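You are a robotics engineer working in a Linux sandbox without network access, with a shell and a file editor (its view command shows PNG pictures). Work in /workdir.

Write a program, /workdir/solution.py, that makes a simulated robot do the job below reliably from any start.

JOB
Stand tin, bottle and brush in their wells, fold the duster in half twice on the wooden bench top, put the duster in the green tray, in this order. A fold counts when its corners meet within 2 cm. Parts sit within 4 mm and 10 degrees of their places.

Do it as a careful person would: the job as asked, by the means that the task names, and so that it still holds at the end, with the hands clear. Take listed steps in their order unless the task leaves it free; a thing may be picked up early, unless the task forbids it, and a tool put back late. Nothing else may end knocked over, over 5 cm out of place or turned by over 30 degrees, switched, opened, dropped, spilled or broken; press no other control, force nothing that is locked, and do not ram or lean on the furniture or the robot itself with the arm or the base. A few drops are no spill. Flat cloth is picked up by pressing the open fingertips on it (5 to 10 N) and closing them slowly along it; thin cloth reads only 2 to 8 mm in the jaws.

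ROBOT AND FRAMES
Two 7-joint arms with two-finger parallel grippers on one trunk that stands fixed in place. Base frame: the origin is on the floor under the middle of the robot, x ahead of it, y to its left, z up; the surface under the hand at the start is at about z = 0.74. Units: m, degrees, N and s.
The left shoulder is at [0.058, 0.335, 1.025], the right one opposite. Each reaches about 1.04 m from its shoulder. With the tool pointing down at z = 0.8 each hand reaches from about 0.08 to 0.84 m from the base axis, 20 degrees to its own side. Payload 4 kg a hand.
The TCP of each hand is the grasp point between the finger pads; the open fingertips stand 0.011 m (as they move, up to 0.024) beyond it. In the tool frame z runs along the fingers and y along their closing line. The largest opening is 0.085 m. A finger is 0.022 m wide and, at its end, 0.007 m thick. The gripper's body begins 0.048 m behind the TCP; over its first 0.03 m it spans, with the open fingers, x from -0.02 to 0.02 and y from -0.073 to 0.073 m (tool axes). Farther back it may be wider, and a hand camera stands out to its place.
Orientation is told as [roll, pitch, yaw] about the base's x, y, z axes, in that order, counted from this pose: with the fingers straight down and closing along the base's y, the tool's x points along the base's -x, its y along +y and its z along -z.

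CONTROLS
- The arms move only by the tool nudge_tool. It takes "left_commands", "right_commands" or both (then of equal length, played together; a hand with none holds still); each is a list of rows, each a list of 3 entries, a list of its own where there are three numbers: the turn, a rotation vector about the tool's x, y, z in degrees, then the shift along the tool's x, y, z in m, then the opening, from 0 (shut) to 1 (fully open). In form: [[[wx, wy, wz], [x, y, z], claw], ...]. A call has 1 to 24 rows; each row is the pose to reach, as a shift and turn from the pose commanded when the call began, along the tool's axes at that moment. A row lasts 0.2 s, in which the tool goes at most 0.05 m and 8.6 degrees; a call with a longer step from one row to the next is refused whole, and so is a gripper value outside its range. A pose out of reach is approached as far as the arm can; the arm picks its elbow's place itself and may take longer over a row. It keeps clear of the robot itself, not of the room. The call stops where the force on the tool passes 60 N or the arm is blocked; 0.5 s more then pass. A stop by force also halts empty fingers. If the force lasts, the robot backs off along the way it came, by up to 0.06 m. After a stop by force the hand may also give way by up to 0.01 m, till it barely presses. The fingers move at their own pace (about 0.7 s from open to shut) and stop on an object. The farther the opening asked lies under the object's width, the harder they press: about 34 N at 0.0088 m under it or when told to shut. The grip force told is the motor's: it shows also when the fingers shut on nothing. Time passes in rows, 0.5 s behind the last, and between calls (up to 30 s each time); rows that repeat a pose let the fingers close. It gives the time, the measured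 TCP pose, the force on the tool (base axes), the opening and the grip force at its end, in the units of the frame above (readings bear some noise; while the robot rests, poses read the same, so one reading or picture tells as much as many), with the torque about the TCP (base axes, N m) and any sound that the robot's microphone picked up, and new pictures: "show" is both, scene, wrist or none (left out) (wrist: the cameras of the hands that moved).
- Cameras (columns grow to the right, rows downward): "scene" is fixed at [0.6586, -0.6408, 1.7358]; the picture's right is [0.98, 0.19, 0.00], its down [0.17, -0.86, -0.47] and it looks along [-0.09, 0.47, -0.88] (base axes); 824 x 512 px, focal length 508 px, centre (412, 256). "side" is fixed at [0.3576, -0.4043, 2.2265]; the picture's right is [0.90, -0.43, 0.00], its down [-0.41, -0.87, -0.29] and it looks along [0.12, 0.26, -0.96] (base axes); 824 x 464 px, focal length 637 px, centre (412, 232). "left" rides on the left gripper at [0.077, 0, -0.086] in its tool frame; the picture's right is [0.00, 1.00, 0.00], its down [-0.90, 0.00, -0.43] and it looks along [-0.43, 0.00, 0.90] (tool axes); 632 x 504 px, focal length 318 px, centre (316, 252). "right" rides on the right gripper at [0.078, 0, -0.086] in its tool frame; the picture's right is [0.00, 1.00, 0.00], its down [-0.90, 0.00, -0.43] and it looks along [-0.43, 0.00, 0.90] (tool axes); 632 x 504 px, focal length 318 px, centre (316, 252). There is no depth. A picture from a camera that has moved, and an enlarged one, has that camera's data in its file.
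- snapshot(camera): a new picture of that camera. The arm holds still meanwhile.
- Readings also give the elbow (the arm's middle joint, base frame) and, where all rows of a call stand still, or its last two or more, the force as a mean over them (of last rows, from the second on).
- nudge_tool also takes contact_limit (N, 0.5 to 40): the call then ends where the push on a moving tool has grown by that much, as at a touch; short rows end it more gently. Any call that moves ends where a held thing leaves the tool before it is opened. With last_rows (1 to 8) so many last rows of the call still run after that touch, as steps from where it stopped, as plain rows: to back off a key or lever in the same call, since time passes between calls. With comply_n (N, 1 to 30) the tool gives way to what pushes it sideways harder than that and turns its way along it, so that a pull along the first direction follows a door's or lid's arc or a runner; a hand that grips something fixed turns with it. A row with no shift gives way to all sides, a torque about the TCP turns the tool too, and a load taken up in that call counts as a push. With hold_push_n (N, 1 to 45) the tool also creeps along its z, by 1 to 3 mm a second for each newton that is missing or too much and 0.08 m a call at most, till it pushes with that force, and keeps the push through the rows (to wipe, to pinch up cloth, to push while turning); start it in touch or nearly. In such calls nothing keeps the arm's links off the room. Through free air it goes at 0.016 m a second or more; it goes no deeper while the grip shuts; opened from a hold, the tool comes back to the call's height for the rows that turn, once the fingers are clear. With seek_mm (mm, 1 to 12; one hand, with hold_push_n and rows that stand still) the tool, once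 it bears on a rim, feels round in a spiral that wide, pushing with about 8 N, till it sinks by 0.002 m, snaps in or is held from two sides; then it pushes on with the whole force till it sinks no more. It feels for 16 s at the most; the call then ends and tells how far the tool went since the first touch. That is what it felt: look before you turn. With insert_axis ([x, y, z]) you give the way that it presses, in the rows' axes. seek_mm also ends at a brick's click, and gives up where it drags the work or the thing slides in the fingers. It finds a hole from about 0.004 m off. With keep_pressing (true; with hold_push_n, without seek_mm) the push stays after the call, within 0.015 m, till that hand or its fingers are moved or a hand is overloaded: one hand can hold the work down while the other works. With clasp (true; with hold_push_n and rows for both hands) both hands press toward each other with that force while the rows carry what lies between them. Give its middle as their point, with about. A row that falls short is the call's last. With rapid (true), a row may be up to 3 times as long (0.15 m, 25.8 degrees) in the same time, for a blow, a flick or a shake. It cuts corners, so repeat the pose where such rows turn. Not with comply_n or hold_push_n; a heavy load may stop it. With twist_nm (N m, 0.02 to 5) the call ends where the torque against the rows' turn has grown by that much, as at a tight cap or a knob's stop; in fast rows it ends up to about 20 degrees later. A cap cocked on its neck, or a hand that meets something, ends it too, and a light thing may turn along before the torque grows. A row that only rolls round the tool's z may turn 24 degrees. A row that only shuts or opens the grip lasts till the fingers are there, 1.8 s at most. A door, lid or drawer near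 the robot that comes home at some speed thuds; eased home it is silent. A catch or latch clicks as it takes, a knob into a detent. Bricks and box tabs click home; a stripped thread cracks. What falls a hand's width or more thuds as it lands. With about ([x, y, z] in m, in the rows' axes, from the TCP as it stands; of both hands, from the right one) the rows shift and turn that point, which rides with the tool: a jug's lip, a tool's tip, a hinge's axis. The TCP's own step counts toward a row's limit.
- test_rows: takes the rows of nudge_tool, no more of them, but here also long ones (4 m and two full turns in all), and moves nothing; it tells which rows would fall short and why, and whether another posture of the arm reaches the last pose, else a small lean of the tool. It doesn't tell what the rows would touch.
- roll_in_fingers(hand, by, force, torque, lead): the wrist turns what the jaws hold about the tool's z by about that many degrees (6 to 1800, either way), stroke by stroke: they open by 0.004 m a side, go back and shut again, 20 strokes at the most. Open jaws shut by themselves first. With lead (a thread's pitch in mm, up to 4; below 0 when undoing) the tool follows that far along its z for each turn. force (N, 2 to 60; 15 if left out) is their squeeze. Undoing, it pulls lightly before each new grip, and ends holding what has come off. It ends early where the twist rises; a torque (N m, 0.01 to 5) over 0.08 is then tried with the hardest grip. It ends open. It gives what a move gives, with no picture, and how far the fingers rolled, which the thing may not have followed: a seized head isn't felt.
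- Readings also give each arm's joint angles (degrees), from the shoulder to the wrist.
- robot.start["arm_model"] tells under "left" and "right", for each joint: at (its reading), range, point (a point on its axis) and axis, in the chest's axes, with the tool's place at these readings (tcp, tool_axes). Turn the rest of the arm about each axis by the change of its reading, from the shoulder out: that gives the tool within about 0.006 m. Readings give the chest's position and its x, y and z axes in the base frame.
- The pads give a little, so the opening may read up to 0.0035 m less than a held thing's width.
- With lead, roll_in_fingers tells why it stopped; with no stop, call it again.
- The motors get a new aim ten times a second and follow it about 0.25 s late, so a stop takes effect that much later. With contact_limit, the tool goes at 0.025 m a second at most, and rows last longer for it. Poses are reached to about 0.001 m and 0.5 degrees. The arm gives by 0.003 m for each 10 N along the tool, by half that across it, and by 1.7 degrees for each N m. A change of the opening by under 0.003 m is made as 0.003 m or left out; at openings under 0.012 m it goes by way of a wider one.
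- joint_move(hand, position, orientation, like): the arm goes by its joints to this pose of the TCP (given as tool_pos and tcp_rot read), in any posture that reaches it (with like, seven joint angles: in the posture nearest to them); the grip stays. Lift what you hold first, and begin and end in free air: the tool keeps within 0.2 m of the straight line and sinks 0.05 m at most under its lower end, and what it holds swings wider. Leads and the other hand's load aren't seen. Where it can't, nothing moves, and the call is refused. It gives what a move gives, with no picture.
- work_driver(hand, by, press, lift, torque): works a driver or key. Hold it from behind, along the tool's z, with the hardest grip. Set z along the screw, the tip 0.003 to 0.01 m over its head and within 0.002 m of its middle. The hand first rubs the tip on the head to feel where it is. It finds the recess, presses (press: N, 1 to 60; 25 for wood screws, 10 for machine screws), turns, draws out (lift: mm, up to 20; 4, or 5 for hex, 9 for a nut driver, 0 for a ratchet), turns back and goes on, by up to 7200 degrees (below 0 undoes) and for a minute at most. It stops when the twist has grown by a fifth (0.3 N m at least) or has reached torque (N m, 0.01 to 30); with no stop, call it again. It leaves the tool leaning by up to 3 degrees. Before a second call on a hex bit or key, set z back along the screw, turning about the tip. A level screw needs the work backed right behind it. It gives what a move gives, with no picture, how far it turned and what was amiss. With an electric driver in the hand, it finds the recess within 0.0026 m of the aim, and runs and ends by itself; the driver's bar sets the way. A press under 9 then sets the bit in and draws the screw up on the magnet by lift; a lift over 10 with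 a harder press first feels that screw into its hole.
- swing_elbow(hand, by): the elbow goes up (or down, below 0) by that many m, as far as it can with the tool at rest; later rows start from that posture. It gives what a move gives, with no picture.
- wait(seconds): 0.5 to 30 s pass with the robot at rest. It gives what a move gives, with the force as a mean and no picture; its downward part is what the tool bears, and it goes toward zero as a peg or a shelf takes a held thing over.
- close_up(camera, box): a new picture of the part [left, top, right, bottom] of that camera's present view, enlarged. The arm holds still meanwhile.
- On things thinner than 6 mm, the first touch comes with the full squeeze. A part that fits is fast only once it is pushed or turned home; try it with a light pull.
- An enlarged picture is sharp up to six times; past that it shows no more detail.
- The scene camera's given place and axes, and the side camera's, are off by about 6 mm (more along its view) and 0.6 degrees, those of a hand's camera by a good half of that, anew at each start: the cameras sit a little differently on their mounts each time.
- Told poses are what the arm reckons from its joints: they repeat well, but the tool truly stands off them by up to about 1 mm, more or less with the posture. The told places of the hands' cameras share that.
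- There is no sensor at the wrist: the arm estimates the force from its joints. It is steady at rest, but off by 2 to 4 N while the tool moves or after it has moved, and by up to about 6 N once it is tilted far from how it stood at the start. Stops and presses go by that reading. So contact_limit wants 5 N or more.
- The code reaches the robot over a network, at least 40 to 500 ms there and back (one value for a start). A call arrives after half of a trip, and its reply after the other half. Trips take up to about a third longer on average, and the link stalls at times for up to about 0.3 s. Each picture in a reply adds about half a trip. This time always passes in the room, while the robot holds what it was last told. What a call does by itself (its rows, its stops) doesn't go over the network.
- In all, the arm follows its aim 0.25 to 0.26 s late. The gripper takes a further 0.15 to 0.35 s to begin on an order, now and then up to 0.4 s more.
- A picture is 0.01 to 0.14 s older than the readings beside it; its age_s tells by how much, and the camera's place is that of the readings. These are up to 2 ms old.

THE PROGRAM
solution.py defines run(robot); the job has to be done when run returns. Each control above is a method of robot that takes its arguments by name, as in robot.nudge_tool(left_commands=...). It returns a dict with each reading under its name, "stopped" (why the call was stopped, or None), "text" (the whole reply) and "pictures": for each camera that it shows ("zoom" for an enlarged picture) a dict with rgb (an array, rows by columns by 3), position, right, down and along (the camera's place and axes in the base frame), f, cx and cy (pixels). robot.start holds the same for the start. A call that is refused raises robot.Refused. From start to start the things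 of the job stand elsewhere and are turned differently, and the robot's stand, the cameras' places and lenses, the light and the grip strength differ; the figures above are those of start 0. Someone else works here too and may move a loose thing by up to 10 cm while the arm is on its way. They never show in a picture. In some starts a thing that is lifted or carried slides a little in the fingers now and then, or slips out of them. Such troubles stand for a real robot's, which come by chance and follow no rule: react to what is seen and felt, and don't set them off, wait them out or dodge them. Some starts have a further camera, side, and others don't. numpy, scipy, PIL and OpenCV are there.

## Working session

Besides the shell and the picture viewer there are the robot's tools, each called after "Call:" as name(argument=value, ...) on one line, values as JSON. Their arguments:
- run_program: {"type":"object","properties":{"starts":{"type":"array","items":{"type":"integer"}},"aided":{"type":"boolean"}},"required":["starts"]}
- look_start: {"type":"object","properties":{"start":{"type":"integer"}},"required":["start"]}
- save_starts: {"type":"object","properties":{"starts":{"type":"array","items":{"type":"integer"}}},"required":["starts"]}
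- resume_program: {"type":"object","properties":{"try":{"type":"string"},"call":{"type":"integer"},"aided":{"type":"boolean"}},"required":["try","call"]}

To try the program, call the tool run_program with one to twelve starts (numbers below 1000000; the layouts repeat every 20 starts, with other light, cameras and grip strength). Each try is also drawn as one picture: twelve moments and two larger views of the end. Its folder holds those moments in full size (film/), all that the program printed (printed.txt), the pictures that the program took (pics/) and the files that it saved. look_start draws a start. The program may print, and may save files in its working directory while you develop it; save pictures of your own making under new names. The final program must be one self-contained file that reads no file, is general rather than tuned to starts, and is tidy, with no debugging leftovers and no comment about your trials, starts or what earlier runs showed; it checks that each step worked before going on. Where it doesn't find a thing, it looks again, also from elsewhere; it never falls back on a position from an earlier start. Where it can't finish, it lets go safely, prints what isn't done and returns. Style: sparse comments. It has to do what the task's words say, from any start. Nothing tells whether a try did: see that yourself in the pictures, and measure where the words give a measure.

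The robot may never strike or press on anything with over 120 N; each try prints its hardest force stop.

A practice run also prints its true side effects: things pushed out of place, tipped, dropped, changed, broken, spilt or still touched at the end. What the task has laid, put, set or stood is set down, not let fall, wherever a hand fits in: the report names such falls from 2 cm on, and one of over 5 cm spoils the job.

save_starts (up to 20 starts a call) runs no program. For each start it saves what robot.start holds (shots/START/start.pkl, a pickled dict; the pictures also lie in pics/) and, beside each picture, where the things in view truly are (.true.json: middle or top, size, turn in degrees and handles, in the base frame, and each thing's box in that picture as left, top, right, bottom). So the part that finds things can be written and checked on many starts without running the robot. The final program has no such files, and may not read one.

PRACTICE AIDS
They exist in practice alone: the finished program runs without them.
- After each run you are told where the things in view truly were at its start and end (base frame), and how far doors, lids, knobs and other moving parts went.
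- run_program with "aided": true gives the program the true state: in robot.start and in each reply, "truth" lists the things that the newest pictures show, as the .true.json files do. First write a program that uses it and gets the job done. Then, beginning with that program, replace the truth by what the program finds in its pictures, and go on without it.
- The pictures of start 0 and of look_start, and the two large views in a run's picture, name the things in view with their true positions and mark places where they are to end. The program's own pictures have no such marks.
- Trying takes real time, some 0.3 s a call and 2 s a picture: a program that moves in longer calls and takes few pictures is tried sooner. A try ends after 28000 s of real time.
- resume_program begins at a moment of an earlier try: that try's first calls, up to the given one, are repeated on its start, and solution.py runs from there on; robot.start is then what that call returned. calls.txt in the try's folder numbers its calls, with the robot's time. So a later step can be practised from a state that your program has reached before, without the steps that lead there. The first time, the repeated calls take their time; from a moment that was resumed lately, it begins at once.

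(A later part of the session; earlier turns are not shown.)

```bash
cd /workdir; cat dev/j.py
```

```text
class Trouble(Exception):
    pass


def reach(gap):
    """How far the fingertips stand beyond the TCP at this opening."""
    return np.sqrt(0.0573 ** 2 - (gap / 2 - 0.005) ** 2) - 0.0328


def hand_spheres(pose):
    half, tip = pose.gap / 2, reach(pose.gap)
    side = [[x, half + 0.004, tip - z, 0.005] for x in (-0.007, 0.007) for z in (0.004, 0.016, 0.028)]
    side += [[0, half + 0.014, tip - 0.042, 0.016], [0, 0.044 + half / 4, -0.06, 0.02], [0.085, 0.018, -0.105, 0.028]]
    body = [[0, 0, -0.074, 0.026], [0.05, 0, -0.14, 0.035], [-0.055, 0, -0.115, 0.026]]
    body += [[0, 0, -z, 0.048] for z in (0.12, 0.17, 0.23, 0.3)]
    spheres = np.r_[side, np.array(side) * [1, -1, 1, 1], body]
    return pose.p + spheres[:, :3] @ pose.axes.T, spheres[:, 3]


def within_reach(hand, pose):
    arm = pose.p - 0.309 * pose.axes[:, 2] - [0.058, 0.335 * SIGN[hand], 1.025]
    return (0.28 < np.linalg.norm(arm) < 0.718 and pose.lean @ unit(arm) > -16
            and abs(pose.yaw - bearing(arm) - 180 * SIGN[hand]) < 135)


def easy_yaw(hand, p, yaw, period=360):
    """The turn, equal to yaw but for whole periods, that lies nearest the middle of the wrist's range."""
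    middle = azimuth(hand, p) + 180 * SIGN[hand]
    return middle + wrap(yaw - middle, period)


class Workplace(Arms):
    """The arms with their cameras and what these have seen."""

    def __init__(self, robot):
        super().__init__(robot)
        self.items, self.seated, self.tray, self.cloth = job_items(), [], None, None
        self.mount, self.gains = {}, {}

    def begin(self):
        views = []
        for hand in HANDS:
            picture = self.state['pictures'][hand]
            self.mount[hand] = camera_mount(picture, self.pose(hand), self.width(hand))
            self.gains[hand] = white_balance(View(picture, self.mount[hand]))
            views.append(View(picture, self.mount[hand], self.gains[hand]))
        self.low, self.high = find_bench(views)
        for hand in HANDS:
            if self.state[hand + '_joint angles'][1] < 0:
                self.unwind(hand)
        self.move_both({h: self.lookout(h, self.station(0.24 * SIGN[h])) for h in HANDS})
        views += [self.look(hand) for hand in HANDS]
        self.low, self.high = find_bench(views)
        for view in views:
            self.spot_tray(view)
            self.spot_items(view)
            self.cloth = find_cloth(view, self.on_top, BENCH) or self.cloth

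    def unwind(self, hand):
        """Bring an arm into its usual posture, high over the top."""
        print('unwind', hand, self.state[hand + '_joint angles'])
        now = self.pose(hand)
        if now.p[2] < 0.98:
            self.move(hand, now.but(p=at(now.p, 1.0)))
        self.call('joint_move', hand=hand, position=[0.36, 0.3 * SIGN[hand], 1.1], orientation=[0, 0, 180],
                  like=[0, 5, 0, 100, 0, 75, 0])

    def station(self, y):
        return np.array([self.high[0] - 0.21, (self.low[1] + self.high[1]) / 2 + y, BENCH])

    def lookout(self, hand, spot, height=0.35):
        return Pose(at(spot - X * 0.055, BENCH + height), 180 * SIGN[hand], X * 10)

    def look(self, hand):
        return View(self.snap(hand), self.mount[hand], self.gains[hand])

    def search(self, near, found):
        """Look from over a spot, then from other places, till found accepts a picture."""
        spots = [] if near is None else [near, near + [-0.06, 0.06, 0], near - [0.03, 0.08, 0]]
        spots += [self.station(y) - X * back for back in (0, 0.12) for y in (0.26, 0, -0.26)]
        for index, spot in enumerate(spots):
            spot = at([min(spot[0], self.high[0] - 0.15), spot[1]], BENCH)
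            for hand in sorted(HANDS, key=lambda h: np.linalg.norm(self.pose(h).p - spot) + 0.2 * self.is_parked(h)):
                pose = self.lookout(hand, spot, 0.4 if index else 0.35)
                if within_reach(hand, pose):
                    self.go(hand, pose)
                    if found(self.look(hand)):
                        return True
                    break
        return False

    def on_top(self, points, margin=0.0):
        return ((points[..., :2] > self.low + margin) & (points[..., :2] < self.high - margin)).all(-1)

    def on_tray(self, points, margin=0.0):
        return (abs(self.tray.local(points)[..., :2]) < Tray.HALF + margin).all(-1)

    def ground(self, p):
        """The height of what a thing would stand on there; None off the wooden top."""
        if self.tray and self.on_tray(p):
            return BENCH + (Tray.DECK if self.tray.local(p)[0] > 0.062 else Tray.FLOOR)
        return BENCH if self.on_top(p, -0.01) else None

    def spot_tray(self, view):
        tray = find_tray(view, [item for item in self.items if item not in self.seated], self.tray)
        self.tray = tray or self.tray
        for item in self.seated:
            item.foot = self.tray.well(item)
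        return tray is not None

    def spot_items(self, view, sought=None):
        """Note where the loose items are; tells whether the sought one is among them."""
        seen = []
        for item in self.items:
            if item not in self.seated:
                score, foot, axis = item.find(view, self.ground, item is sought)
                if score > (0.62 if item is sought else 0.68):
                    item.foot, item.axis = foot, axis
                    seen.append(item)
        return sought in seen

    def clearance(self, centres, radii, skip=None):
        """The least distance of these spheres from the wall, the things on the top and those beside it."""
        beside = np.maximum(centres[:, 1] - self.high[1], self.low[1] - centres[:, 1])
        gaps = [self.high[0] - centres[:, 0]]
        for start, height in ((0.03, 0.03), (0.1, 0.125)):
            gaps.append(np.hypot(np.maximum(start - beside, 0), np.maximum(centres[:, 2] - BENCH - height, 0)))
        gaps += [item.distance(centres) for item in self.items if item is not skip and item.foot is not None]
        return (np.min(gaps, 0) - radii).min()

    def room(self, hand, poses, skip=None):
        """The hand's least clearance in these poses; far below zero where the arm can't take them."""
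        if not all(within_reach(hand, pose) for pose in poses):
            return -1
        return min(self.clearance(*hand_spheres(pose), skip) for pose in poses)

    def parked(self, hand):
        return Pose([0.33, 0.55 * SIGN[hand], 1.0], 200 * SIGN[hand])

    def is_parked(self, hand):
        return np.linalg.norm(self.pose(hand).p - self.parked(hand).p) < 0.05

    def way(self, hand, pose):
        """Rows that take the empty hand to a pose over the things on the top."""
        now = self.pose(hand)
        if np.linalg.norm(now.p - pose.p) < 0.03 and abs(now.yaw - pose.yaw) < 10:
            return self.trace(now, [pose])
        return self.trace(now, [p.but(p=at(p.p, max(p.p[2], SAFE))) for p in (now, pose)] + [pose])

    def go(self, hand, pose):
        """Move one empty hand, with the other one out of its way."""
        other = HANDS[hand == 'left']
        for again in (False, True):
            for h in (other, hand):
                if self.state[h + '_joint angles'][5] < 0 or again and h == hand:
                    self.unwind(h)
            tracks = {hand: self.way(hand, pose)}
            if not self.is_parked(other):
                tracks[other] = self.way(other, self.parked(other))
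                wait = max(len(tracks[other]) - len(tracks[hand]) + 3, 3)
                tracks[hand] = [self.pose(hand)] * wait + tracks[hand]
            self.play(tracks)
            if self.is_at(hand, pose):
                return True
        return False


class Grip:
    """How a hand holds an item: its lean toward its camera's side and the item's foot in the tool's axes."""

    def __init__(self, hand, item, tilt, offset):
        self.hand, self.item, self.tilt, self.offset = hand, item, tilt, offset

    @classmethod
    def standing(cls, hand, item, tilt):
        sin, cos = np.sin(np.radians(tilt)), np.cos(np.radians(tilt))
        bite = min(item.height / 6, 0.012)
        up = item.tip + 0.011 * sin + bite * cos
        return cls(hand, item, tilt, np.array([-up * sin, 0, up * cos + reach(2 * item.radius) - bite]))

    @classmethod
    def lying(cls, hand, item, tilt):
        sin, cos = np.sin(np.radians(tilt)), np.cos(np.radians(tilt))
        along, under = item.height * 0.42, min(item.radius - 0.003 - 0.011 * sin, 0.008)
        return cls(hand, item, tilt, np.array([along * cos + under * sin, 0,
                                               along * sin - under * cos + reach(2 * item.radius)]))

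    def pose(self, foot, yaw, spare=-0.005):
        pose = Pose(foot, yaw, -heading(yaw) * self.tilt, 2 * (self.item.radius + spare))
        return pose.moved(-pose.axes @ self.offset)

    def way_in(self, foot, yaw, spare):
        return [self.pose(foot, yaw, spare).backed(back) for back in (0, 0.035, 0.07, HOVER)]


class Stowing(Workplace):
    """Standing the tin, the bottle and the brush in their wells."""

    def best_yaw(self, grip, foot, spare, wanted=None):
        yaws = azimuth(grip.hand, foot) + SIGN[grip.hand] * np.arange(50, 311, 10)
        wanted = yaws.mean() if wanted is None else wanted
        return max((min(self.room(grip.hand, grip.way_in(foot, yaw, spare), grip.item), 0.018)
                    - 2e-5 * abs(yaw - wanted), yaw) for yaw in yaws)

    def free_spots(self, item, near):
        """Level places, nearest first, where an item can be set down."""
        grid = np.stack(np.meshgrid(np.arange(0.3, 0.8, 0.04), np.arange(-0.5, 0.5, 0.04), BENCH), -1).reshape(-1, 3)
        spots = [p for p in grid[self.on_top(grid, 0.06) & ~self.on_tray(grid, 0.06)] if not self.cloth
                 or (abs((p - self.cloth.centre) @ self.cloth.axes)[:2] > self.cloth.size / 2 + 0.03).any()]
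        spots += [self.tray.point([x, y, Tray.FLOOR]) for x in (-0.08, -0.02) for y in (-0.04, 0.04)]
        spots = [p for p in spots if self.clearance(p[None] + Z * 0.02, 0.06, item) > 0]
        return sorted(spots, key=lambda p: np.linalg.norm(p - near))

    def take(self, grip, yaw):
        """Come up to an item by stages, checking that it is still where it was seen, and grip it."""
        hand, item = grip.hand, grip.item

        def pose():
            turn = yaw if item.upright else yaw + wrap(bearing(item.axis) - yaw)
            return grip.pose(item.foot, turn, 0.01)

        for move, back in ((self.go, HOVER), (self.move, 0.045)):
            move(hand, pose().backed(back))
            foot, axis = item.foot, item.axis
            if not self.spot_items(self.look(hand), item):
                item.foot = None
            if item.foot is None or np.linalg.norm(item.foot - foot) > 0.01 or item.axis @ axis < 0.95:
                self.move(hand, self.pose(hand).backed(HOVER - back))
                return False
        self.move(hand, pose().backed(0.03), pose(), step=0.015)
        self.play({hand: [pose().but(gap=2 * item.radius + g / 1000) for g in (12, 6, 1, -4, -10, -10, -10)]})
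        self.note('gripped', item, hand)
        if self.holds(grip):
            return True
        self.let_go(grip)
        return False

    def holds(self, grip):
        return abs(self.width(grip.hand) - 2 * grip.item.radius + 0.0005) < 0.004

    def let_go(self, grip):
        pose = self.pose(grip.hand).but(gap=2 * grip.item.radius + 0.01)
        self.play({grip.hand: [pose.but(gap=pose.gap - 0.006), pose, pose]})
        self.move(grip.hand, pose.backed(0.03), step=0.015)
        self.move(grip.hand, pose.backed(HOVER))

    def carry(self, grip, goal, goal_yaw):
        """Take an item to just over goal, no higher than the things in between require."""
        hand, item, now = grip.hand, grip.item, self.pose(grip.hand)
        foot = now.p + now.axes @ grip.offset
        count = int(max(np.linalg.norm(goal - foot) / 0.03, abs(goal_yaw - now.yaw) / 7)) + 2
        share = np.linspace(0, 1, count)
        base = BENCH + (0 if item.upright else item.radius)

        def route(moved, turned):
            return [(at(foot + (goal - foot) * m, base), now.yaw + (goal_yaw - now.yaw) * t) for m, t in zip(moved, turned)]

        steps = max((route(share, share), route(np.minimum(share * 1.5, 1), np.maximum(share * 1.5 - 0.5, 0))),
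                    key=lambda r: sum(within_reach(hand, grip.pose(p + Z * 0.04, yaw)) for p, yaw in r))

        def clear(index, lift):
            p, yaw = steps[index]
            axis = Z if item.upright else heading(yaw)
            body = p + Z * lift + axis * np.linspace(item.radius * 0.7, item.height, 4)[:, None]
            spheres = hand_spheres(grip.pose(p + Z * lift, yaw, 0))
            room = min(self.clearance(*spheres, item), self.clearance(body, item.radius, item))
            return room > (0.012 if 1 < index < count - 2 else 0.004)

        needed = [next((lift for lift in (0.04, 0.06, 0.08, 0.1) if clear(i, lift)), 0.12) for i in range(count)]
        poses = [grip.pose(p + Z * max(needed[max(i - 1, 0):i + 2]), yaw) for i, (p, yaw) in enumerate(steps)]
        return not self.move(hand, *poses, grip.pose(at(goal, base + 0.04), goal_yaw), step=0.035) and self.holds(grip)

    def lower(self, grip, goal, yaw):
        """Go down on goal till the item touches; gives how far over goal it then is."""
        self.move(grip.hand, grip.pose(goal + Z * 0.03, yaw), step=0.02)
        self.move(grip.hand, grip.pose(goal - Z * 0.003, yaw), step=0.005, contact_limit=6)
        self.note('touch', grip.item, grip.hand)
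        return self.pose(grip.hand).p[2] - grip.pose(goal, yaw).p[2]

    def set_down(self, grip, spots):
        """Put the held item on the first of these spots that has room for the hand."""
        for spot in spots:
            goal = spot + Z * (0 if grip.item.upright else grip.item.radius)
            merit, yaw = self.best_yaw(grip, goal, 0.005, self.pose(grip.hand).yaw)
            if merit > 0.008:
                if self.carry(grip, goal, yaw):
                    self.lower(grip, goal, yaw)
                return

    def insert(self, grip):
        hand, item = grip.hand, grip.item
        for _ in range(3):
            well = self.tray.well(item)
            merit, yaw = self.best_yaw(grip, well, 0.005, self.pose(hand).yaw)
            if merit < -0.003 or not self.carry(grip, well, yaw):
                return False
            if not self.spot_tray(self.look(hand)):
                self.move(hand, self.pose(hand).moved(Z * 0.1))
                if not self.spot_tray(self.look(hand)):
                    return False
            elif np.linalg.norm(self.tray.well(item) - well) < 0.008:
                return self.seat(grip, self.tray.well(item), yaw)
        return False

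    def seat(self, grip, well, yaw):
        hand, home = grip.hand, grip.pose(well, yaw)
        if self.lower(grip, well, yaw) > 0.003 and self.holds(grip):
            self.move(hand, home.moved(-Z * 0.003), step=0.004, contact_limit=6)
            self.note('again', grip.item, hand)
        if self.pose(hand).p[2] > home.p[2] + 0.011 and self.holds(grip):
            self.play({hand: [self.pose(hand)] * 3}, hold_push_n=9, seek_mm=5, insert_axis=(-Z @ home.axes).tolist())
            self.note('seek', grip.item, hand)
        return self.pose(hand).p[2] < home.p[2] + 0.013

    def sits(self, item, view):
        well = self.tray.well(item)
        score, foot, _ = item.confirm(view, well, Tray.DECK - Tray.FLOOR)
        print('sits', round(score, 2), (foot - well) * 1000)
        return score > 0.55 and np.linalg.norm(foot - well) < 0.004

    def locate(self, item, view):
        """Whether a picture shows the item, be it in its well or elsewhere."""
        if self.spot_tray(view) and self.sits(item, view):
            item.foot, item.axis = self.tray.well(item), Z
            self.seated.append(item)
        return item in self.seated or self.spot_items(view, item)

    def move_standing(self, item):
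        """Take a standing item to its well, or into the tray first where no one grip serves both ends."""
        options = []
        for hand, tilt in product(HANDS, (0, 12, 22, 30, 37, 44)):
            grip = Grip.standing(hand, item, tilt)
            take, yaw = self.best_yaw(grip, item.foot, 0.01)
            cost = 1.5e-4 * tilt + 0.003 * (hand == 'left')
            if take > -0.005:
                put, _ = self.best_yaw(grip, self.tray.well(item), 0.005, yaw)
                options.append((min(take, put) - cost, True, grip, yaw))
                if not self.on_tray(item.foot):
                    put, _ = self.best_yaw(grip, self.tray.middle, 0.005, yaw)
                    options.append((min(take, put) - cost - 0.011, False, grip, yaw))
        if not options:
            raise Trouble(f'no hand gets at the {item.name}')
        merit, direct, grip, yaw = max(options, key=lambda option: option[0])
        print(item.name, grip.hand, grip.tilt, round(yaw), round(merit, 4), direct)
        if not self.take(grip, yaw):
            return
        if not (direct and self.insert(grip)) and self.holds(grip):
            self.set_down(grip, [self.tray.middle] + self.free_spots(item, self.tray.middle))
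        self.finish_move(grip)

    def finish_move(self, grip):
        item = grip.item
        self.let_go(grip)
        item.foot = None
        self.locate(item, self.look(grip.hand))
        self.note('let go', item, grip.hand)

    def move_lying(self, item):
        """Stand a lying item up, or first turn it where the hand can't come from its top end."""
        options = []
        for hand, tilt in product(HANDS, (50, 0)):
            grip = Grip.lying(hand, item, tilt)
            yaw = easy_yaw(hand, item.foot, bearing(item.axis))
            room = self.room(hand, grip.way_in(item.foot, yaw, 0.01), item)
            options.append((min(room, 0.012) + 1.8e-4 * tilt - 1e-5 * abs(yaw - easy_yaw(hand, item.foot, 0, 1)), grip, yaw))
        merit, grip, yaw = max(options, key=lambda option: option[0])
        print(item.name, 'lying', grip.hand, grip.tilt, round(yaw), round(merit, 4))
        if merit < -0.005:
            raise Trouble(f'no hand gets at the fallen {item.name}')
        if not self.take(grip, yaw):
            return
        hand, spots = grip.hand, self.free_spots(item, item.foot)
        if grip.tilt:
            grip = Grip(hand, item, grip.tilt - 90, grip.offset)
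            high = self.pose(hand).moved(Z * 0.07)
            item.axis = Z
            if not self.move(hand, high, high.but(lean=grip.pose(item.foot, high.yaw).lean), step=0.03):
                self.set_down(grip, spots)
        else:
            for spot in [item.foot - Z * item.radius] + spots:
                goal, yaw = spot + Z * item.radius, azimuth(hand, spot) + 180 * SIGN[hand]
                if self.room(hand, Grip.lying(hand, item, 50).way_in(goal, yaw, 0.01) + [grip.pose(goal, yaw)], item) > 0.02:
                    if self.carry(grip, goal, yaw):
                        self.lower(grip, goal, yaw)
                    break
        self.finish_move(grip)

    def stand(self, item):
        near = None
        for _ in range(12):
            if not self.tray and not self.search(self.station(-0.26), self.spot_tray):
                raise Trouble('the tray is nowhere to be seen')
            if item.foot is None and not self.search(near, lambda view: self.locate(item, view)):
                raise Trouble(f'the {item.name} is nowhere to be seen')
            if item in self.seated:
                return
            (self.move_standing if item.upright else self.move_lying)(item)
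            near = min((self.pose(hand) for hand in HANDS), key=lambda pose: pose.p[2]).backed(-HOVER).p
        raise Trouble(f'the {item.name} does not stand in its well')
```

```bash
cd /workdir; cat dev/v.py dev/f.py
```

```text
class View:
    """A picture with its camera's true place and its pixels sorted by colour."""

    def __init__(self, picture, mount=np.zeros(6), gains=1.0):
        axes = np.array([picture[k] for k in ('right', 'down', 'along')]).T
        self.place = picture['position'] + axes @ mount[:3]
        self.axes = axes @ spin(mount[3:])
        self.focal = picture['f']
        self.centre = np.array([picture['cx'], picture['cy']]) - 0.5
        self.raw, self.gains, self.numbered = picture['rgb'], gains, {}

    @cached_property
    def rgb(self):
        return cv2.GaussianBlur(self.raw.astype(np.float32), (0, 0), 0.7) * np.float32(self.gains)

    @cached_property
    def colours(self):
        hue, sat, value = cv2.split(cv2.cvtColor(self.rgb, cv2.COLOR_RGB2HSV))
        lit = value > 40
        green = (value > 20) & (hue > 70) & (hue < 170) & (sat > 0.2)
        grey = (sat < 0.38) & ~green
        return {'red': lit & (abs(wrap(hue)) < 15) & (sat > 0.45),
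                'orange': lit & (hue > 16) & (hue < np.where(sat > 0.68, 33, 28.5)) & (sat > 0.6),
                'wood': lit & (hue > 27) & (hue < 38) & (sat > 0.39) & (sat < 0.62),
                'yellow': lit & (hue > 37.5) & (hue < 64) & (sat > 0.57),
                'blue': lit & (hue > 185) & (hue < 250) & (sat > 0.15),
                'glare': (value > 150) & (grey | (abs(wrap(hue)) < 24)),
                'dark': grey & (value < 125), 'green': green, 'grey': grey}

    def patches(self, colour):
        """Numbered patches of a colour, lettering filled in, but for those that the picture's edge cuts."""
        if colour not in self.numbered:
            numbers, _ = label(binary_fill_holes(binary_opening(self.colours[colour], np.ones((2, 2)))))
            cut = np.r_[numbers[0], numbers[-1], numbers[:, 0], numbers[:, -1]]
            self.numbered[colour] = numbers * ~np.isin(numbers, cut)
        return self.numbered[colour]

    def has(self, colour, pixels):
        return sample(np.float32(self.colours[colour]), pixels) > 0.5

    def project(self, points):
        local = (np.asarray(points) - self.place) @ self.axes
        return local[..., :2] / np.maximum(local[..., 2:], 1e-3) * self.focal + self.centre

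    def onto(self, pixels, z):
        flat = (np.asarray(pixels) - self.centre) / self.focal
        rays = flat @ self.axes[:, :2].T + self.axes[:, 2]
        return self.place + rays * (z - self.place[2]) / np.minimum(rays[..., 2:], -1e-3)

    def covers(self, pixels):
        return ((pixels > 2) & (pixels < np.array(self.raw.shape[1::-1]) - 3)).all(-1)

    def contrast(self, edges, offsets):
        """Colour change across projected edge pieces, at offsets along their normals."""
        along = edges[:, 1] - edges[:, 0]
        normals = along[:, ::-1] * [1, -1] / (np.linalg.norm(along, axis=1, keepdims=True) + 1e-9)
        spots = edges.mean(1)[:, None] + normals[:, None] * offsets[:, None]
        step = sample(self.rgb, spots + normals[:, None] * 0.7) - sample(self.rgb, spots - normals[:, None] * 0.7)
        return np.linalg.norm(step, axis=2) * self.covers(spots), normals


def sample(image, pixels):
    pixels = np.float32(pixels)
    return cv2.remap(image, pixels[..., 0], pixels[..., 1], cv2.INTER_LINEAR)


def pieces(start, end, count):
    points = np.linspace(start, end, count + 1)
    return np.stack([points[:-1], points[1:]], 1)


def ring(radius, z, count=24):
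    angles = np.linspace(0, 2 * np.pi, count + 1)
    return np.stack([radius * np.cos(angles), radius * np.sin(angles), np.full(count + 1, z)], 1)


def fit_edges(view, edges, guess, spread, spans):
    """Move a model's projected edges onto those of the picture; also gives which pieces found theirs."""
    found = guess
    for span in spans:
        offsets = np.arange(-span, span + 0.1, 0.25)
        now = edges(found)
        strength, normals = view.contrast(now, offsets)
        peak = (strength * np.exp(-(offsets / span) ** 2 / 2)).argmax(1)
        top = strength[np.arange(len(peak)), peak]
        near = np.maximum(strength - 0.7 * top[:, None], 0) * (abs(offsets - offsets[peak][:, None]) < 1.6)
        target = now.mean(1) + normals * ((near @ offsets) / (near.sum(1) + 1e-9))[:, None]
        weight = np.clip(top / 12 - 0.3, 0, 1)

        def misses(params):
            return np.r_[((edges(params).mean(1) - target) * normals).sum(1) * weight, 0.2 * (params - guess) / spread]

        result = least_squares(misses, found, loss='cauchy', f_scale=span / 5, x_scale=spread)
        found = result.x
    return found, (weight > 0.3) & (abs(result.fun[:len(weight)]) < 0.8 * weight)


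def pad_edges(width):
    one = np.concatenate([pieces([9.6, 7.7, 6], [9.7, 7.7, -23], 12), pieces([9.6, 2.5, 6], [9.9, 2.3, -23], 10),
                          pieces([9.6, 7.2, 9.15], [9.6, 3, 9.15], 6), pieces([9.8, 7.2, -25.85], [9.8, 3, -25.85], 6),
                          pieces([-12.5, 0.9, -25], [-12.3, 0.8, 4], 14), pieces([6, 0.8, 12.1], [-6, 0.8, 12.1], 8)])
    one = one / 1000 + [0, width / 2, 0]
    return np.concatenate([one, one * [1, -1, 1]])


def camera_mount(picture, pose, width):
    """How far a hand's camera sits off its told place, from where it sees the open finger pads."""
    pads = pose.p + pad_edges(width) @ pose.axes.T
    told = View(picture)

    def score(shift):
        strength, _ = told.contrast(told.project(pads - told.axes @ shift), np.array([-1.5, 0, 1.5]))
        return np.sqrt(strength.max(1)).sum()

    steps = np.arange(-6, 7) * 0.0015
    shift = max(product(steps, steps, steps * 2), key=score)
    mount, _ = fit_edges(told, lambda m: View(picture, m).project(pads), np.r_[shift, 0, 0, 0],
                         np.repeat([0.004, 0.15], 3), (4, 3, 2, 2))
    return mount


def white_balance(view):
    """Channel gains that give the wood its standard colour."""
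    grid = np.stack(np.meshgrid(np.arange(0.39, 0.68, 0.005), np.arange(-0.33, 0.28, 0.005), BENCH), -1)[:, :, 0]
    colours = sample(view.rgb, view.project(grid)).reshape(-1, 3)
    red, green, blue = colours.T
    wood = (red > 70) & (red > green) & (green > 1.15 * blue) & (blue > 0.3 * red)
    return np.array([200, 155, 100]) / np.median(colours[wood], 0) if wood.sum() > 100 else 1.0


def best_rectangle(votes, size, z, yaws):
    """Centre and yaw of the level rectangle that holds most votes; votes are pairs of a view and an image."""
    cell = 0.004
    span = np.arange(-160, 161) * cell
    flat = np.stack(np.meshgrid(span, span, 0), -1)[:, :, 0]
    best = (-np.inf,)
    for yaw in yaws:
        grid = flat @ spin(Z * yaw).T + [0.53, -0.03, z]
        plan = sum(sample(np.float32(image), view.project(grid)) for view, image in votes)
        total = cv2.boxFilter(plan, -1, tuple(int(s / cell / 2) * 2 + 1 for s in size), normalize=False,
                              borderType=cv2.BORDER_CONSTANT)
        if total.max() > best[0]:
            best = total.max(), grid.reshape(-1, 3)[total.argmax()], yaw
    return best[1:]


def find_bench(views):
    votes = [(v, v.colours['wood'] - 0.5 * (v.colours['grey'] & (v.rgb[..., 1] > 110))) for v in views]
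    centre, _ = best_rectangle(votes, TOP_SIZE, BENCH, [0])
    return centre[:2] - TOP_SIZE / 2, centre[:2] + TOP_SIZE / 2


class Tray:
    HALF = np.array([0.1425, 0.1005])
    FLOOR, DECK, RIM = 0.004, 0.02, 0.0247

    def __init__(self, x, y, yaw):
        self.origin, self.yaw, self.axes = np.array([x, y, BENCH]), yaw, spin(Z * yaw)

    def point(self, local):
        return self.origin + np.asarray(local) @ self.axes.T

    def local(self, points):
        return (np.asarray(points) - self.origin) @ self.axes

    def well(self, item):
        return self.point([0.1019, item.well, self.FLOOR])

    @property
    def middle(self):
        return self.point([-0.04, 0, self.FLOOR])

    def outline(self, eye, margin=0.0):
        """The four sides as seen from eye, in the tray's axes."""
        sides = []
        for axis, side in product((0, 1), (1, -1)):
            ends = np.zeros((2, 3))
            ends[:, axis] = side * (self.HALF[axis] + margin)
            ends[:, 1 - axis] = np.array([1, -1]) * (self.HALF[1 - axis] - 0.008)
            ends[:, 2] = 0 if side * self.local(eye)[axis] > self.HALF[axis] else self.RIM
            sides.append(pieces(*ends, 28))
        return np.array(sides)

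    def deck_edges(self, empty):
        rims = [ring(item.radius + 0.001, self.DECK) + [0.1019, item.well, 0] for item in empty]
        parts = [np.stack([rim[:-1], rim[1:]], 1) for rim in rims]
        return np.concatenate(parts + [pieces([0.0621, -0.09, self.DECK], [0.0621, 0.09, self.DECK], 16)])

    def shows_in(self, view):
        """Whether the green in a picture ends at this outline, on two sides that meet at least."""
        inside, outside = (view.project(self.point(self.outline(view.place, d).mean(2))) for d in (-0.005, 0.005))
        right = (view.has('green', inside) & ~view.has('green', outside) & ~view.has('dark', outside)).sum(1)
        wrong = (view.has('wood', inside) | view.has('green', outside)).sum(1)
        return min(right[:2].max(), right[2:].max()) > 2 and (wrong < 2.5 + 0.2 * right).all()


def fit_tray(view, guess, empty, spans):
    """The tray moved onto the picture's edges, and the share of the deck's edges that were found."""
    deck = guess.deck_edges(empty)
    model = np.concatenate([deck, *guess.outline(view.place)])
    found, hits = fit_edges(view, lambda p: view.project(Tray(*p).point(model)), np.r_[guess.origin[:2], guess.yaw],
                            np.array([0.01, 0.01, 3]), spans)
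    tray = Tray(*found)
    seen = view.has('green', view.project(tray.point(deck.mean(1)))[None])[0]
    return tray, (hits[:len(deck)] & seen).sum() / max(seen.sum(), 12)


def find_tray(view, empty, guess=None):
    if guess is not None:
        tray, _ = fit_tray(view, guess, empty, (7, 4, 2, 2))
        if tray.shows_in(view):
            return tray
    votes = [(view, 1.0 * view.colours['green'] - view.colours['wood'])]
    centre, yaw = best_rectangle(votes, Tray.HALF * 2 + 0.004, BENCH + 0.018, range(0, 180, 3))
    fits = [fit_tray(view, Tray(*centre[:2], yaw + turn), empty, (9, 6, 4, 2, 2)) for turn in (0, 180)]
    tray, quality = max(fits, key=lambda fit: fit[1])
    return tray if quality > 0.6 and tray.shows_in(view) else None


class Shape:
    """A round body known by one colour; its slices are radius and height in mm, twice, and a colour."""

    def __init__(self, colour, slices):
        self.colour = colour
        self.rings = np.array([np.r_[ring(r0, z0), ring(r1, z1)] for r0, z0, r1, z1, _ in slices]) / 1000
        self.marks = [{colour: 1, 'grey': 2, None: 3}[s[4]] for s in slices]
        self.radius, self.height = self.rings[..., 0].max(), self.rings[..., 2].max()
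        self.mark_height = np.mean([r[:, 2] for r, mark in zip(self.rings, self.marks) if mark == 1][-1])

    def outline(self, view, foot, axis, sunk):
        side = unit(np.cross(axis, X if axis[2] > 0.5 else Z))
        return view.project(np.maximum(self.rings, [-1, -1, sunk]) @ [side, np.cross(axis, side), axis] + foot)

    def fit(self, view, placing, guess, steps, sunk=0.0):
        """Move the drawn body onto its colours in the picture; placing turns parameters into foot and axis."""
        pixels = self.outline(view, *placing(guess), sunk).reshape(-1, 2)
        if not view.covers(pixels.mean(0)):
            return (0, *placing(guess))
        margin = 0.02 * view.focal / np.linalg.norm(placing(guess)[0] - view.place)
        corner = pixels.min(0) - margin
        size = np.minimum(np.ptp(pixels, axis=0) + 2 * margin, 600)
        zoom = 220 / size.max()
        grid = np.stack(np.meshgrid(*(np.arange(int(s * zoom) + 1) / zoom for s in size)), -1) + corner
        own = sample(np.float32(view.patches(self.colour) > 0), grid)
        grey = sample(np.float32(view.colours['grey']), grid)
        lit = np.maximum(own, 0.8 * sample(np.float32(view.colours['glare']), grid)) if self.colour == 'red' else own
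        total = own.sum()

        def mismatch(params):
            foot, axis = placing(guess + params * steps)
            slices = np.int32(((self.outline(view, foot, axis, sunk) - corner) * zoom).clip(-1e4, 1e4) * 16)
            order = 1 if (view.place - foot) @ axis > self.height / 2 else -1
            image = np.zeros(own.shape, np.uint8)
            for points, mark in zip(slices[::order], self.marks[::order]):
                cv2.fillConvexPoly(image, cv2.convexHull(points), mark, shift=4)
            mine, pale = image == 1, image == 2
            shared = own[mine].sum()
            overlap = min(lit[mine].sum(), 5 * shared) / (mine.sum() + total - shared + 1)
            overlap *= ((slices > 0) & (slices < size * zoom * 16)).all(-1).mean()
            return 1 - overlap * (0.6 + 0.4 * (grey[pale].mean() if pale.any() else 1))

        count = len(guess)
        best = minimize(mismatch, np.zeros(count), method='Nelder-Mead', options={
            'initial_simplex': np.r_[np.zeros((1, count)), np.eye(count)], 'xatol': 0.03, 'fatol': 0.002})
        foot, axis = placing(guess + best.x * steps)
        return (1 - best.fun) * (view.covers(self.outline(view, foot, axis, sunk)).mean() > 0.97), foot, axis

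    def fit_standing(self, view, foot, sunk=0.0):
        return self.fit(view, lambda p: (at(p, foot[2]), Z), foot[:2], 0.003, sunk)

    def fit_lying(self, view, spot, turn):
        def placing(p):
            return at(p, spot[2]) - heading(p[2]) * self.mark_height, heading(p[2])

        return self.fit(view, placing, np.r_[spot[:2], turn], np.array([0.003, 0.003, 20]))


class Item(Shape):
    """A thing for a well. tip is how high the fingertips grip it, crown what it looks like from right above."""

    def __init__(self, name, colour, slices, well, tip, crown=None):
        super().__init__(colour, slices)
        self.name, self.well, self.tip, self.crown = name, well, tip, crown
        self.foot, self.axis = None, Z

    def distance(self, points):
        along = (points - self.foot) @ self.axis
        across = np.linalg.norm(points - self.foot - along[:, None] * self.axis, axis=1)
        beside = across[:, None] - self.rings[..., 0].max(1)
        beyond = np.maximum(along[:, None] - self.rings[..., 2].max(1), -along[:, None])
        return np.hypot(np.maximum(beside, 0), np.maximum(beyond, 0)).min(1)

    @property
    def upright(self):
        return self.axis[2] > 0.9

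    def confirm(self, view, foot, sunk=0.0):
        return max((shape.fit_standing(view, foot, sunk) for shape in (self, self.crown) if shape), key=lambda f: f[0])

    def find(self, view, ground, may_lie):
        """The best match in a picture, standing or lying: its score, foot and axis. ground gives heights."""
        numbers = view.patches(self.colour)
        areas = np.bincount(numbers.ravel())
        fits = [self.confirm(view, self.foot) if self.foot is not None and self.upright else (0, None, Z)]
        for number in 1 + np.argsort(-areas[1:])[:4]:
            if areas[number] < 15 or max(fit[0] for fit in fits) > 0.72:
                break
            pixel = np.argwhere(numbers == number).mean(0)[::-1]
            spot = view.onto(pixel, BENCH + self.mark_height)
            z = ground(spot) or ground(view.onto(pixel, BENCH + self.radius))
            if z is None:
                continue
            fits.append(self.fit_standing(view, at(view.onto(pixel, z + self.mark_height), z)))
            if may_lie and fits[-1][0] < 0.72:
                fits += [self.fit_lying(view, view.onto(pixel, z + self.radius), turn) for turn in range(0, 360, 45)]
        fits = [fit for fit in fits if not fit[0] or ground(fit[1] + fit[2] * self.height / 2)]
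        return max(fits, key=lambda fit: fit[0] + 0.08 * fit[2][2], default=(0, None, Z))


def job_items():
    tin = [(24.5, 0, 24.5, 28, 'red'), (25, 28, 25, 36, None), (25, 36, 24.5, 36.7, 'grey'), (22.8, 37, 22.8, 37, 'red')]
    bottle = [(17, 0, 17, 58, 'grey'), (17, 58, 8, 69, 'grey'), (3, 83, 1.5, 98, 'yellow'), (9, 72, 9, 82, 'yellow')]
    brush = [(11, 0, 11, 30, 'orange'), (11, 30, 8.7, 51, 'orange'), (10, 51, 10, 65, None), (10, 65, 10.2, 86, 'grey')]
    return [Item('tin', 'red', tin, -0.0618, 0.020), Item('bottle', 'yellow', bottle, 0.0102, 0.033),
            Item('brush', 'orange', brush, 0.0702, 0.023, Shape('dark', [(10, 65, 10.2, 86, 'dark')]))]


class Cloth:
    """The duster's outline on a level surface: its four corners, anticlockwise from the near left one."""

    def __init__(self, outline, z):
        (x, y), size, turn = cv2.minAreaRect(np.float32(outline[:, :2]))
        self.yaw = wrap(turn, 90)
        self.size = np.array(size if abs(wrap(turn - self.yaw, 180)) < 45 else size[::-1])
        self.centre, self.axes = np.array([x, y, z]), spin(Z * self.yaw)
        local = (outline - self.centre) @ self.axes
        self.corners = outline[[(local[:, :2] @ way).argmax() for way in ((-1, 1), (-1, -1), (1, -1), (1, 1))]]
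        self.fill = cv2.contourArea(np.float32(outline[:, :2])) / self.size.prod()
        self.outline = outline

    def side(self, index):
        return self.corners[index % 4], self.corners[(index + 1) % 4]

    def still_lies(self, view):
        """Whether a picture shows blue just inside this outline and none just outside it."""
        outward = self.outline - self.centre
        outward /= np.linalg.norm(outward, axis=1, keepdims=True)
        inside, outside = (view.project(self.outline + outward * d)[None] for d in (-0.008, 0.008))
        wrong = view.has('wood', inside) | view.has('blue', outside)
        return wrong.sum() < 0.25 * (view.has('blue', inside) & view.has('wood', outside)).sum()


def find_cloth(view, ground, z):
    """The duster, if it is wholly in view."""
    rows, columns = np.indices(view.raw.shape[:2])
    blue = view.colours['blue'] & ground(view.onto(np.stack([columns, rows], -1), z))
    contours, _ = cv2.findContours(np.uint8(binary_opening(blue, np.ones((3, 3)))), cv2.RETR_EXTERNAL,
                                   cv2.CHAIN_APPROX_NONE)
    if not contours:
        return None
    pixels = max(contours, key=cv2.contourArea)[:, 0]
    hidden = cv2.dilate(np.uint8(binary_opening(view.colours['dark'], np.ones((7, 7)))), np.ones((7, 7)))
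    if len(pixels) < 100 or not view.covers(pixels).all() or hidden[pixels[:, 1], pixels[:, 0]].mean() > 0.04:
        return None
    return Cloth(view.onto(pixels, z), z)
```

```bash
cd /workdir; cat dev/c_old.py; ls dev; ls runs | cut -d_ -f1 | uniq -c; cat mont.py rr.sh; ls runs/025_start182 runs/025_start182/pics | head -100 | tr '\n' ' '
```

```text
def tip_pose(tip, inward, tilt, gap, yaw):
    """The hand leaning along its closing line, with the inner edge of its lower fingertip at tip."""
    pose = Pose(tip, yaw, inward * tilt, gap)
    across = inward * np.cos(np.radians(tilt)) + Z * np.sin(np.radians(tilt))
    return pose.backed(reach(gap)).moved(across * gap / 2)


class Laying:
    """A drag that lays a hanging fold flat: its spine comes to lie at spot and the rest trails inward."""

    def __init__(self, spot, inward, yaw, tilt, track):
        self.inward, self.yaw, self.tilt = inward, yaw, tilt
        self.tips = [spot + inward * d + Z * h for d, h, _ in track]
        self.poses = [tip_pose(tip, inward, tilt * share, 0, yaw) for tip, (_, _, share) in zip(self.tips, track)]

    def opened(self, gap):
        return tip_pose(self.tips[-1], self.inward, self.tilt, gap, self.yaw)


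class Folding(Stowing):
    """Folding the duster twice and putting it in the tray."""

    def survey_cloth(self, near, z=BENCH + 0.002):
        def found(view):
            self.spot_tray(view)
            self.cloth = find_cloth(view, lambda p: self.on_top(p, -0.005), z)
            return self.cloth is not None

        if not self.search(near, found):
            raise Trouble('the duster is nowhere to be seen')
        self.dus('seen')
        return self.cloth

    def pinch(self, poses, push):
        """Press the open fingertips on the cloth and close them along it."""
        self.play({h: [p.moved(-Z * 0.0017 * i) for i in (1, 2, 3)] for h, p in poses.items()}, hold_push_n=push)
        down = {hand: self.pose(hand) for hand in poses}
        self.play({h: [p.but(gap=p.gap * max(0, 1 - i / 8)) for i in range(1, 11)] for h, p in down.items()},
                  hold_push_n=push)
        self.play({hand: [self.pose(hand).moved(Z * 0.002)] * 3 for hand in poses})
        self.dus('pinch')
        return all(self.width(hand) > 0.001 for hand in poses)

    def release(self, hands, gap, away=0.0):
        poses = {hand: self.pose(hand).but(gap=gap) for hand in hands}
        self.play({h: [p, p] + self.trace(p, [p.moved(Z * 0.05 + away)], 0.03) for h, p in poses.items()})

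    def strip_centre(self, cloth):
        """Where the once folded duster is to lie: clear of the tray, of the bench's edges and in easy reach."""
        x = np.clip(0.48, self.low[0] + 0.15, self.high[0] - 0.14)
        swept = np.stack(np.meshgrid(np.linspace(-0.13, 0.09, 8), np.linspace(-0.16, 0.16, 9), 0), -1).reshape(-1, 3)
        spots = [np.array([x, y, BENCH]) for y in np.arange(self.low[1] + 0.18, self.high[1] - 0.18, 0.01)]
        return max(spots, key=lambda p: -abs(p[1] - 0.03) - 0.5 * abs(p[1] - cloth.centre[1])
                   - self.on_tray(p + swept, 0.03).sum())

    def fold_once(self, cloth):
        """Pinch the middles of two opposite edges, lift the duster by that line and lay it down doubled."""
        edges = {'left': np.mean(cloth.side(3), 0), 'right': np.mean(cloth.side(1), 0)}
        centre, across = at(edges['left'] + edges['right'], 2 * BENCH) / 2, unit(edges['left'] - edges['right'])
        half = np.linalg.norm(edges['left'] - edges['right']) / 2 - 0.02

        def pair(p, across=Y, half=SIDE / 2 - 0.02, gap=0.0):
            return {h: Pose(p + across * SIGN[h] * half, bearing(across) - 90 + 90 * SIGN[h], gap=gap) for h in HANDS}

        over = pair(centre + Z * 0.15, across, half, 0.04)
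        for hand in sorted(HANDS, key=self.is_parked):
            self.play({hand: self.way(hand, over[hand])})
        if not all(cloth.still_lies(self.look(hand)) for hand in HANDS):
            return False
        down = pair(centre + Z * 0.03, across, half, 0.04)
        self.move_both(down)
        if not self.pinch(down, 7):
            self.release(HANDS, 0.042)
            return False
        end = self.strip_centre(cloth) + X * (SIDE / 4 - 0.008) + Z * self.P['low1']
        lost = (self.move_both(pair(centre + Z * 0.196, across), pair(at(end - X * 0.21, BENCH + 0.196)), step=0.025)
                or self.move_both(pair(at(end - X * 0.17, BENCH + 0.151)), pair(end - X * 0.042 + Z * 0.01),
                                  pair(end - X * 0.03), pair(end), step=0.02))
        self.dus('laid1 %s' % lost)
        self.release(HANDS, 0.042, X * 0.02)
        return True

    def bench_laying(self, hand, near, skew):
        """The best way to lay the hanging duster on the bare top; skew is its middle's place along the tool's x."""
        options = []
        for turn, x, y in product((0, -20, 20, -40, 40), np.arange(0.4, 0.66, 0.03), np.arange(-0.15, 0.2, 0.03)):
            inward, spot = heading(90 + turn), np.array([x, y, BENCH])
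            yaw = easy_yaw(hand, spot, 180 + turn)
            along = -heading(yaw)
            swept = np.array([spot + inward * d + along * (skew + w) for d in np.linspace(-0.01, 0.29, 7) for w in (-0.09, 0, 0.09)])
            if self.on_top(swept).all() and not self.on_tray(swept, 0.02).any():
                laying = Laying(spot, inward, yaw, 40, self.P['track'])
                room = self.room(hand, laying.poses + [laying.opened(0.04).backed(0.05)])
                options.append((min(room, 0.025) - 2e-4 * abs(turn) - 0.02 * np.linalg.norm(spot - near), laying))
        return max(options, key=lambda option: option[0], default=(-1, None))

    def tray_laying(self, hand, skew):
        options = []
        for side, flip, tilt, start, end in product((90, -90, 180), (90, -90), (40, 32, 24, 16, 8), (0.235, 0.21),
                                                    (0.078, 0.068)):
            inward = heading(self.tray.yaw + side)
            yaw = easy_yaw(hand, self.tray.middle, bearing(inward) + flip)
            track = ((start, 0.185, 0.5), (start - 0.03, 0.13, 0.5), (0.043, 0.017, 1), (0.028, 0.009, 1), (0.008, 0.009, 1))
            laying = Laying(self.tray.middle - inward * end + heading(yaw) * skew, inward, yaw, tilt, track)
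            room = self.room(hand, laying.poses + [laying.opened(0.03).backed(0.05)])
            options.append((min(room, 0.012) + 2e-4 * tilt + 0.2 * (start + end) - 1e-5 * abs(yaw - self.pose(hand).yaw), laying))
            laying.info=(round(room,4),side,flip,tilt,start,end)
        return max(options, key=lambda option: option[0])

    def lay(self, hand, laying):
        print('lay', hand, laying.tips[-1] * 1000, round(bearing(laying.inward)), round(laying.yaw), laying.tilt)
        lost = self.move(hand, laying.poses[0], step=0.025)
        self.dus('hang %s' % lost)
        lost = lost or self.move(hand, *laying.poses[1:], step=0.018)
        self.play({hand: [laying.opened(gap) for gap in (0.008, 0.016, 0.024, 0.03, 0.03)]})
        self.move(hand, laying.opened(0.03).backed(0.04), step=0.012)
        self.dus('laid %s' % lost)

    def fold_again(self, cloth):
        """Raise a ridge across the strip's middle, lift the strip by it and lay it down doubled."""
        crease, loose = np.mean(cloth.side(2), 0), np.mean(cloth.side(0), 0)
        far = np.cross(unit(cloth.corners[3] - cloth.corners[2]), Z)
        spot = at(crease - far * 0.014, BENCH + reach(0.08) + 0.008)
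        seeds = {hand: Pose(spot, easy_yaw(hand, spot, bearing(far) + 180), gap=0.08) for hand in HANDS}
        hand = 'right' if within_reach('right', seeds['right'].moved(Z * 0.05)) else 'left'
        seed = seeds[hand]
        self.go(hand, seed.moved(Z * 0.09))
        if not cloth.still_lies(self.look(hand)):
            return False
        self.move(hand, seed)
        self.pinch({hand: seed}, 10)
        self.move(hand, self.pose(hand).moved(Z * 0.006))
        self.release([hand], 0.035)
        inset = (crease - loose) @ far - self.P['off']
        ridge = seed.but(p=at(crease - far * inset, BENCH + self.P['zp']), gap=0.05)
        self.move(hand, ridge.moved(Z * 0.05))
        self.look(hand)
        for depth in (0, 0.003, 0.005):
            self.move(hand, ridge.moved(-Z * depth), step=0.03)
            self.play({hand: [ridge.moved(-Z * depth).but(gap=gap) for gap in (0.03, 0.015, 0, 0, 0)]})
            self.dus('ridge')
            if self.width(hand) > 0.0032 or depth > 0.004:
                break
            self.play({hand: [ridge] * 4})
        self.move(hand, self.pose(hand).but(p=at(ridge.p, BENCH + 0.21)), step=0.02)
        _, laying = self.bench_laying(hand, cloth.centre, inset - SIDE / 4)
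        self.lay(hand, laying)
        self.spine = laying
        return True

    def scoop(self, hand, cloth):
        """Slide one finger under the spine of the folded duster, grip it and lift it; gives its middle's offset."""
        ends = min((cloth.side(i) for i in range(4)), key=lambda s: (s[0] + s[1]) @ self.spine.inward)
        along = unit(ends[1] - ends[0])
        inward, middle = np.cross(Z, along), np.mean(ends, 0)
        yaw = easy_yaw(hand, middle, bearing(inward) + 90)
        tip = at(middle - along * 0.02 + inward * 0.009, BENCH + 0.006)
        pose = tip_pose(tip, inward, 40, 0.04, yaw)
        self.go(hand, pose.moved(Z * 0.08 - inward * 0.04))
        if not cloth.still_lies(self.look(hand)):
            return None
        self.move(hand, pose.moved(Z * 0.03 - inward * 0.03), pose.moved(-inward * 0.025), step=0.03)
        self.move(hand, pose, step=0.006)
        rows = [tip_pose(tip, inward, 40, gap, yaw).but(gap=gap - 0.005) for gap in np.linspace(0.04, 0.005, 8)]
        self.play({hand: rows + [tip_pose(tip + Z * 0.001, inward, 40, 0.004, yaw).but(gap=0)] * 4})
        self.dus('scoop')
        self.move(hand, Pose(at(pose.p + inward * 0.09, BENCH + 0.21), yaw, gap=0), step=0.02)
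        return 0.02

    def duster(self):
        cloth = self.survey_cloth(self.cloth.centre if self.cloth else None)
        while not self.fold_once(cloth):
            cloth = self.survey_cloth(cloth.centre)
        cloth = self.survey_cloth(self.strip_centre(cloth))
        while not self.fold_again(cloth):
            cloth = self.survey_cloth(cloth.centre)
        cloth = self.survey_cloth(self.spine.tips[-1] + self.spine.inward * 0.07, BENCH + 0.005)
        while (skew := self.scoop('right', cloth)) is None:
            cloth = self.survey_cloth(cloth.centre, BENCH + 0.005)
        _, laying = self.tray_laying('right', skew)
        print(laying.info)
        self.lay('right', laying)
        self.survey_cloth(self.tray.middle, BENCH + 0.009)
base.py
c.py
c_old.py
d.py
e1.py
e10.py
e11.py
e12.py
e13.py
e2.py
e3.py
e4.py
e5.py
e6.py
e7.py
e8.py
e9.py
f.py
j.py
m.py
r1.py
r2.py
r3.py
r4.py
res.py
v.py
x.py
      1 002
      1 003
      4 004
      6 005
      6 006
      3 007
      1 008
      1 009
      1 010
      1 011
      6 012
      6 013
      6 014
      6 015
      6 016
      6 018
      4 019
      8 020
      1 021
      1 022
      1 023
      1 024
     12 025
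import sys,cv2,numpy as np,glob,os
def mont(files,out,cols=3,w=520):
    ims=[]
    for f in files:
        im=cv2.imread(f) if isinstance(f,str) else f
        h=int(w*0.8); s=min(w/im.shape[1],h/im.shape[0])
        im=cv2.resize(im,None,fx=s,fy=s,interpolation=cv2.INTER_AREA)
        c=np.zeros((h,w,3),np.uint8); c[:im.shape[0],:im.shape[1]]=im[:h,:w]
        if isinstance(f,str): cv2.putText(c,os.path.basename(f)[:-4],(4,16),0,0.5,(0,0,255),1)
        ims.append(c)
    while len(ims)%cols: ims.append(ims[0]*0)
    cv2.imwrite(out,np.vstack([np.hstack(ims[i:i+cols]) for i in range(0,len(ims),cols)]))
if __name__=='__main__':
    mont(sys.argv[3:],'/workdir/v/m.png',int(sys.argv[1]),int(sys.argv[2]))
#!/bin/bash
# rr.sh FIRST LAST npics width : logs and zoom pictures of resumed runs
cd /workdir; date; F=""
for n in $(seq -f %03g $1 $2); do for d in runs/${n}_start*; do echo == $d; grep -v -e '^  ' -e '^$' -e Traceback $d/log.txt | cut -c1-260; F="$F $(ls $d/pics/*.png | grep -e zoom -e mark | tail -${3:-4})"; done; done
python3 mont.py ${5:-${3:-4}} ${4:-380} $F
runs/025_start182: calls.txt film film.png log.txt look001.pkl look002.pkl look003.pkl look004.pkl look005.pkl look006.pkl look007.pkl look008.pkl look009.pkl look010.pkl look011.pkl look012.pkl look013.pkl look014.pkl look015.pkl look016.pkl look017.pkl look018.pkl look019.pkl look020.pkl look021.pkl look022.pkl pics printed.txt solution.py  runs/025_start182/pics: 000_left.json 000_left.png 000_right.json 000_right.png 000_scene.json 000_scene.png 000_side.json 000_side.png 003_left.json 003_left.png 004_right.json 004_right.png 007_right.json 007_right.png 009_right.json 009_right.png 014_right.json 014_right.png 022_right.json 022_right.png 025_right.json 025_right.png 027_right.json 027_right.png 034_right.json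 034_right.png 041_right.json 041_right.png 044_right.json 044_right.png 046_right.json 046_right.png 053_right.json 053_right.png 060_right.json 060_right.png 063_right.json 063_right.png 067_left.json 067_left.png 068_right.json 068_right.png 080_left.json 080_left.png 082_left.json 082_left.png 097_left.json 097_left.png 100_right.json 100_right.png 112_right.json 112_right.png 
```

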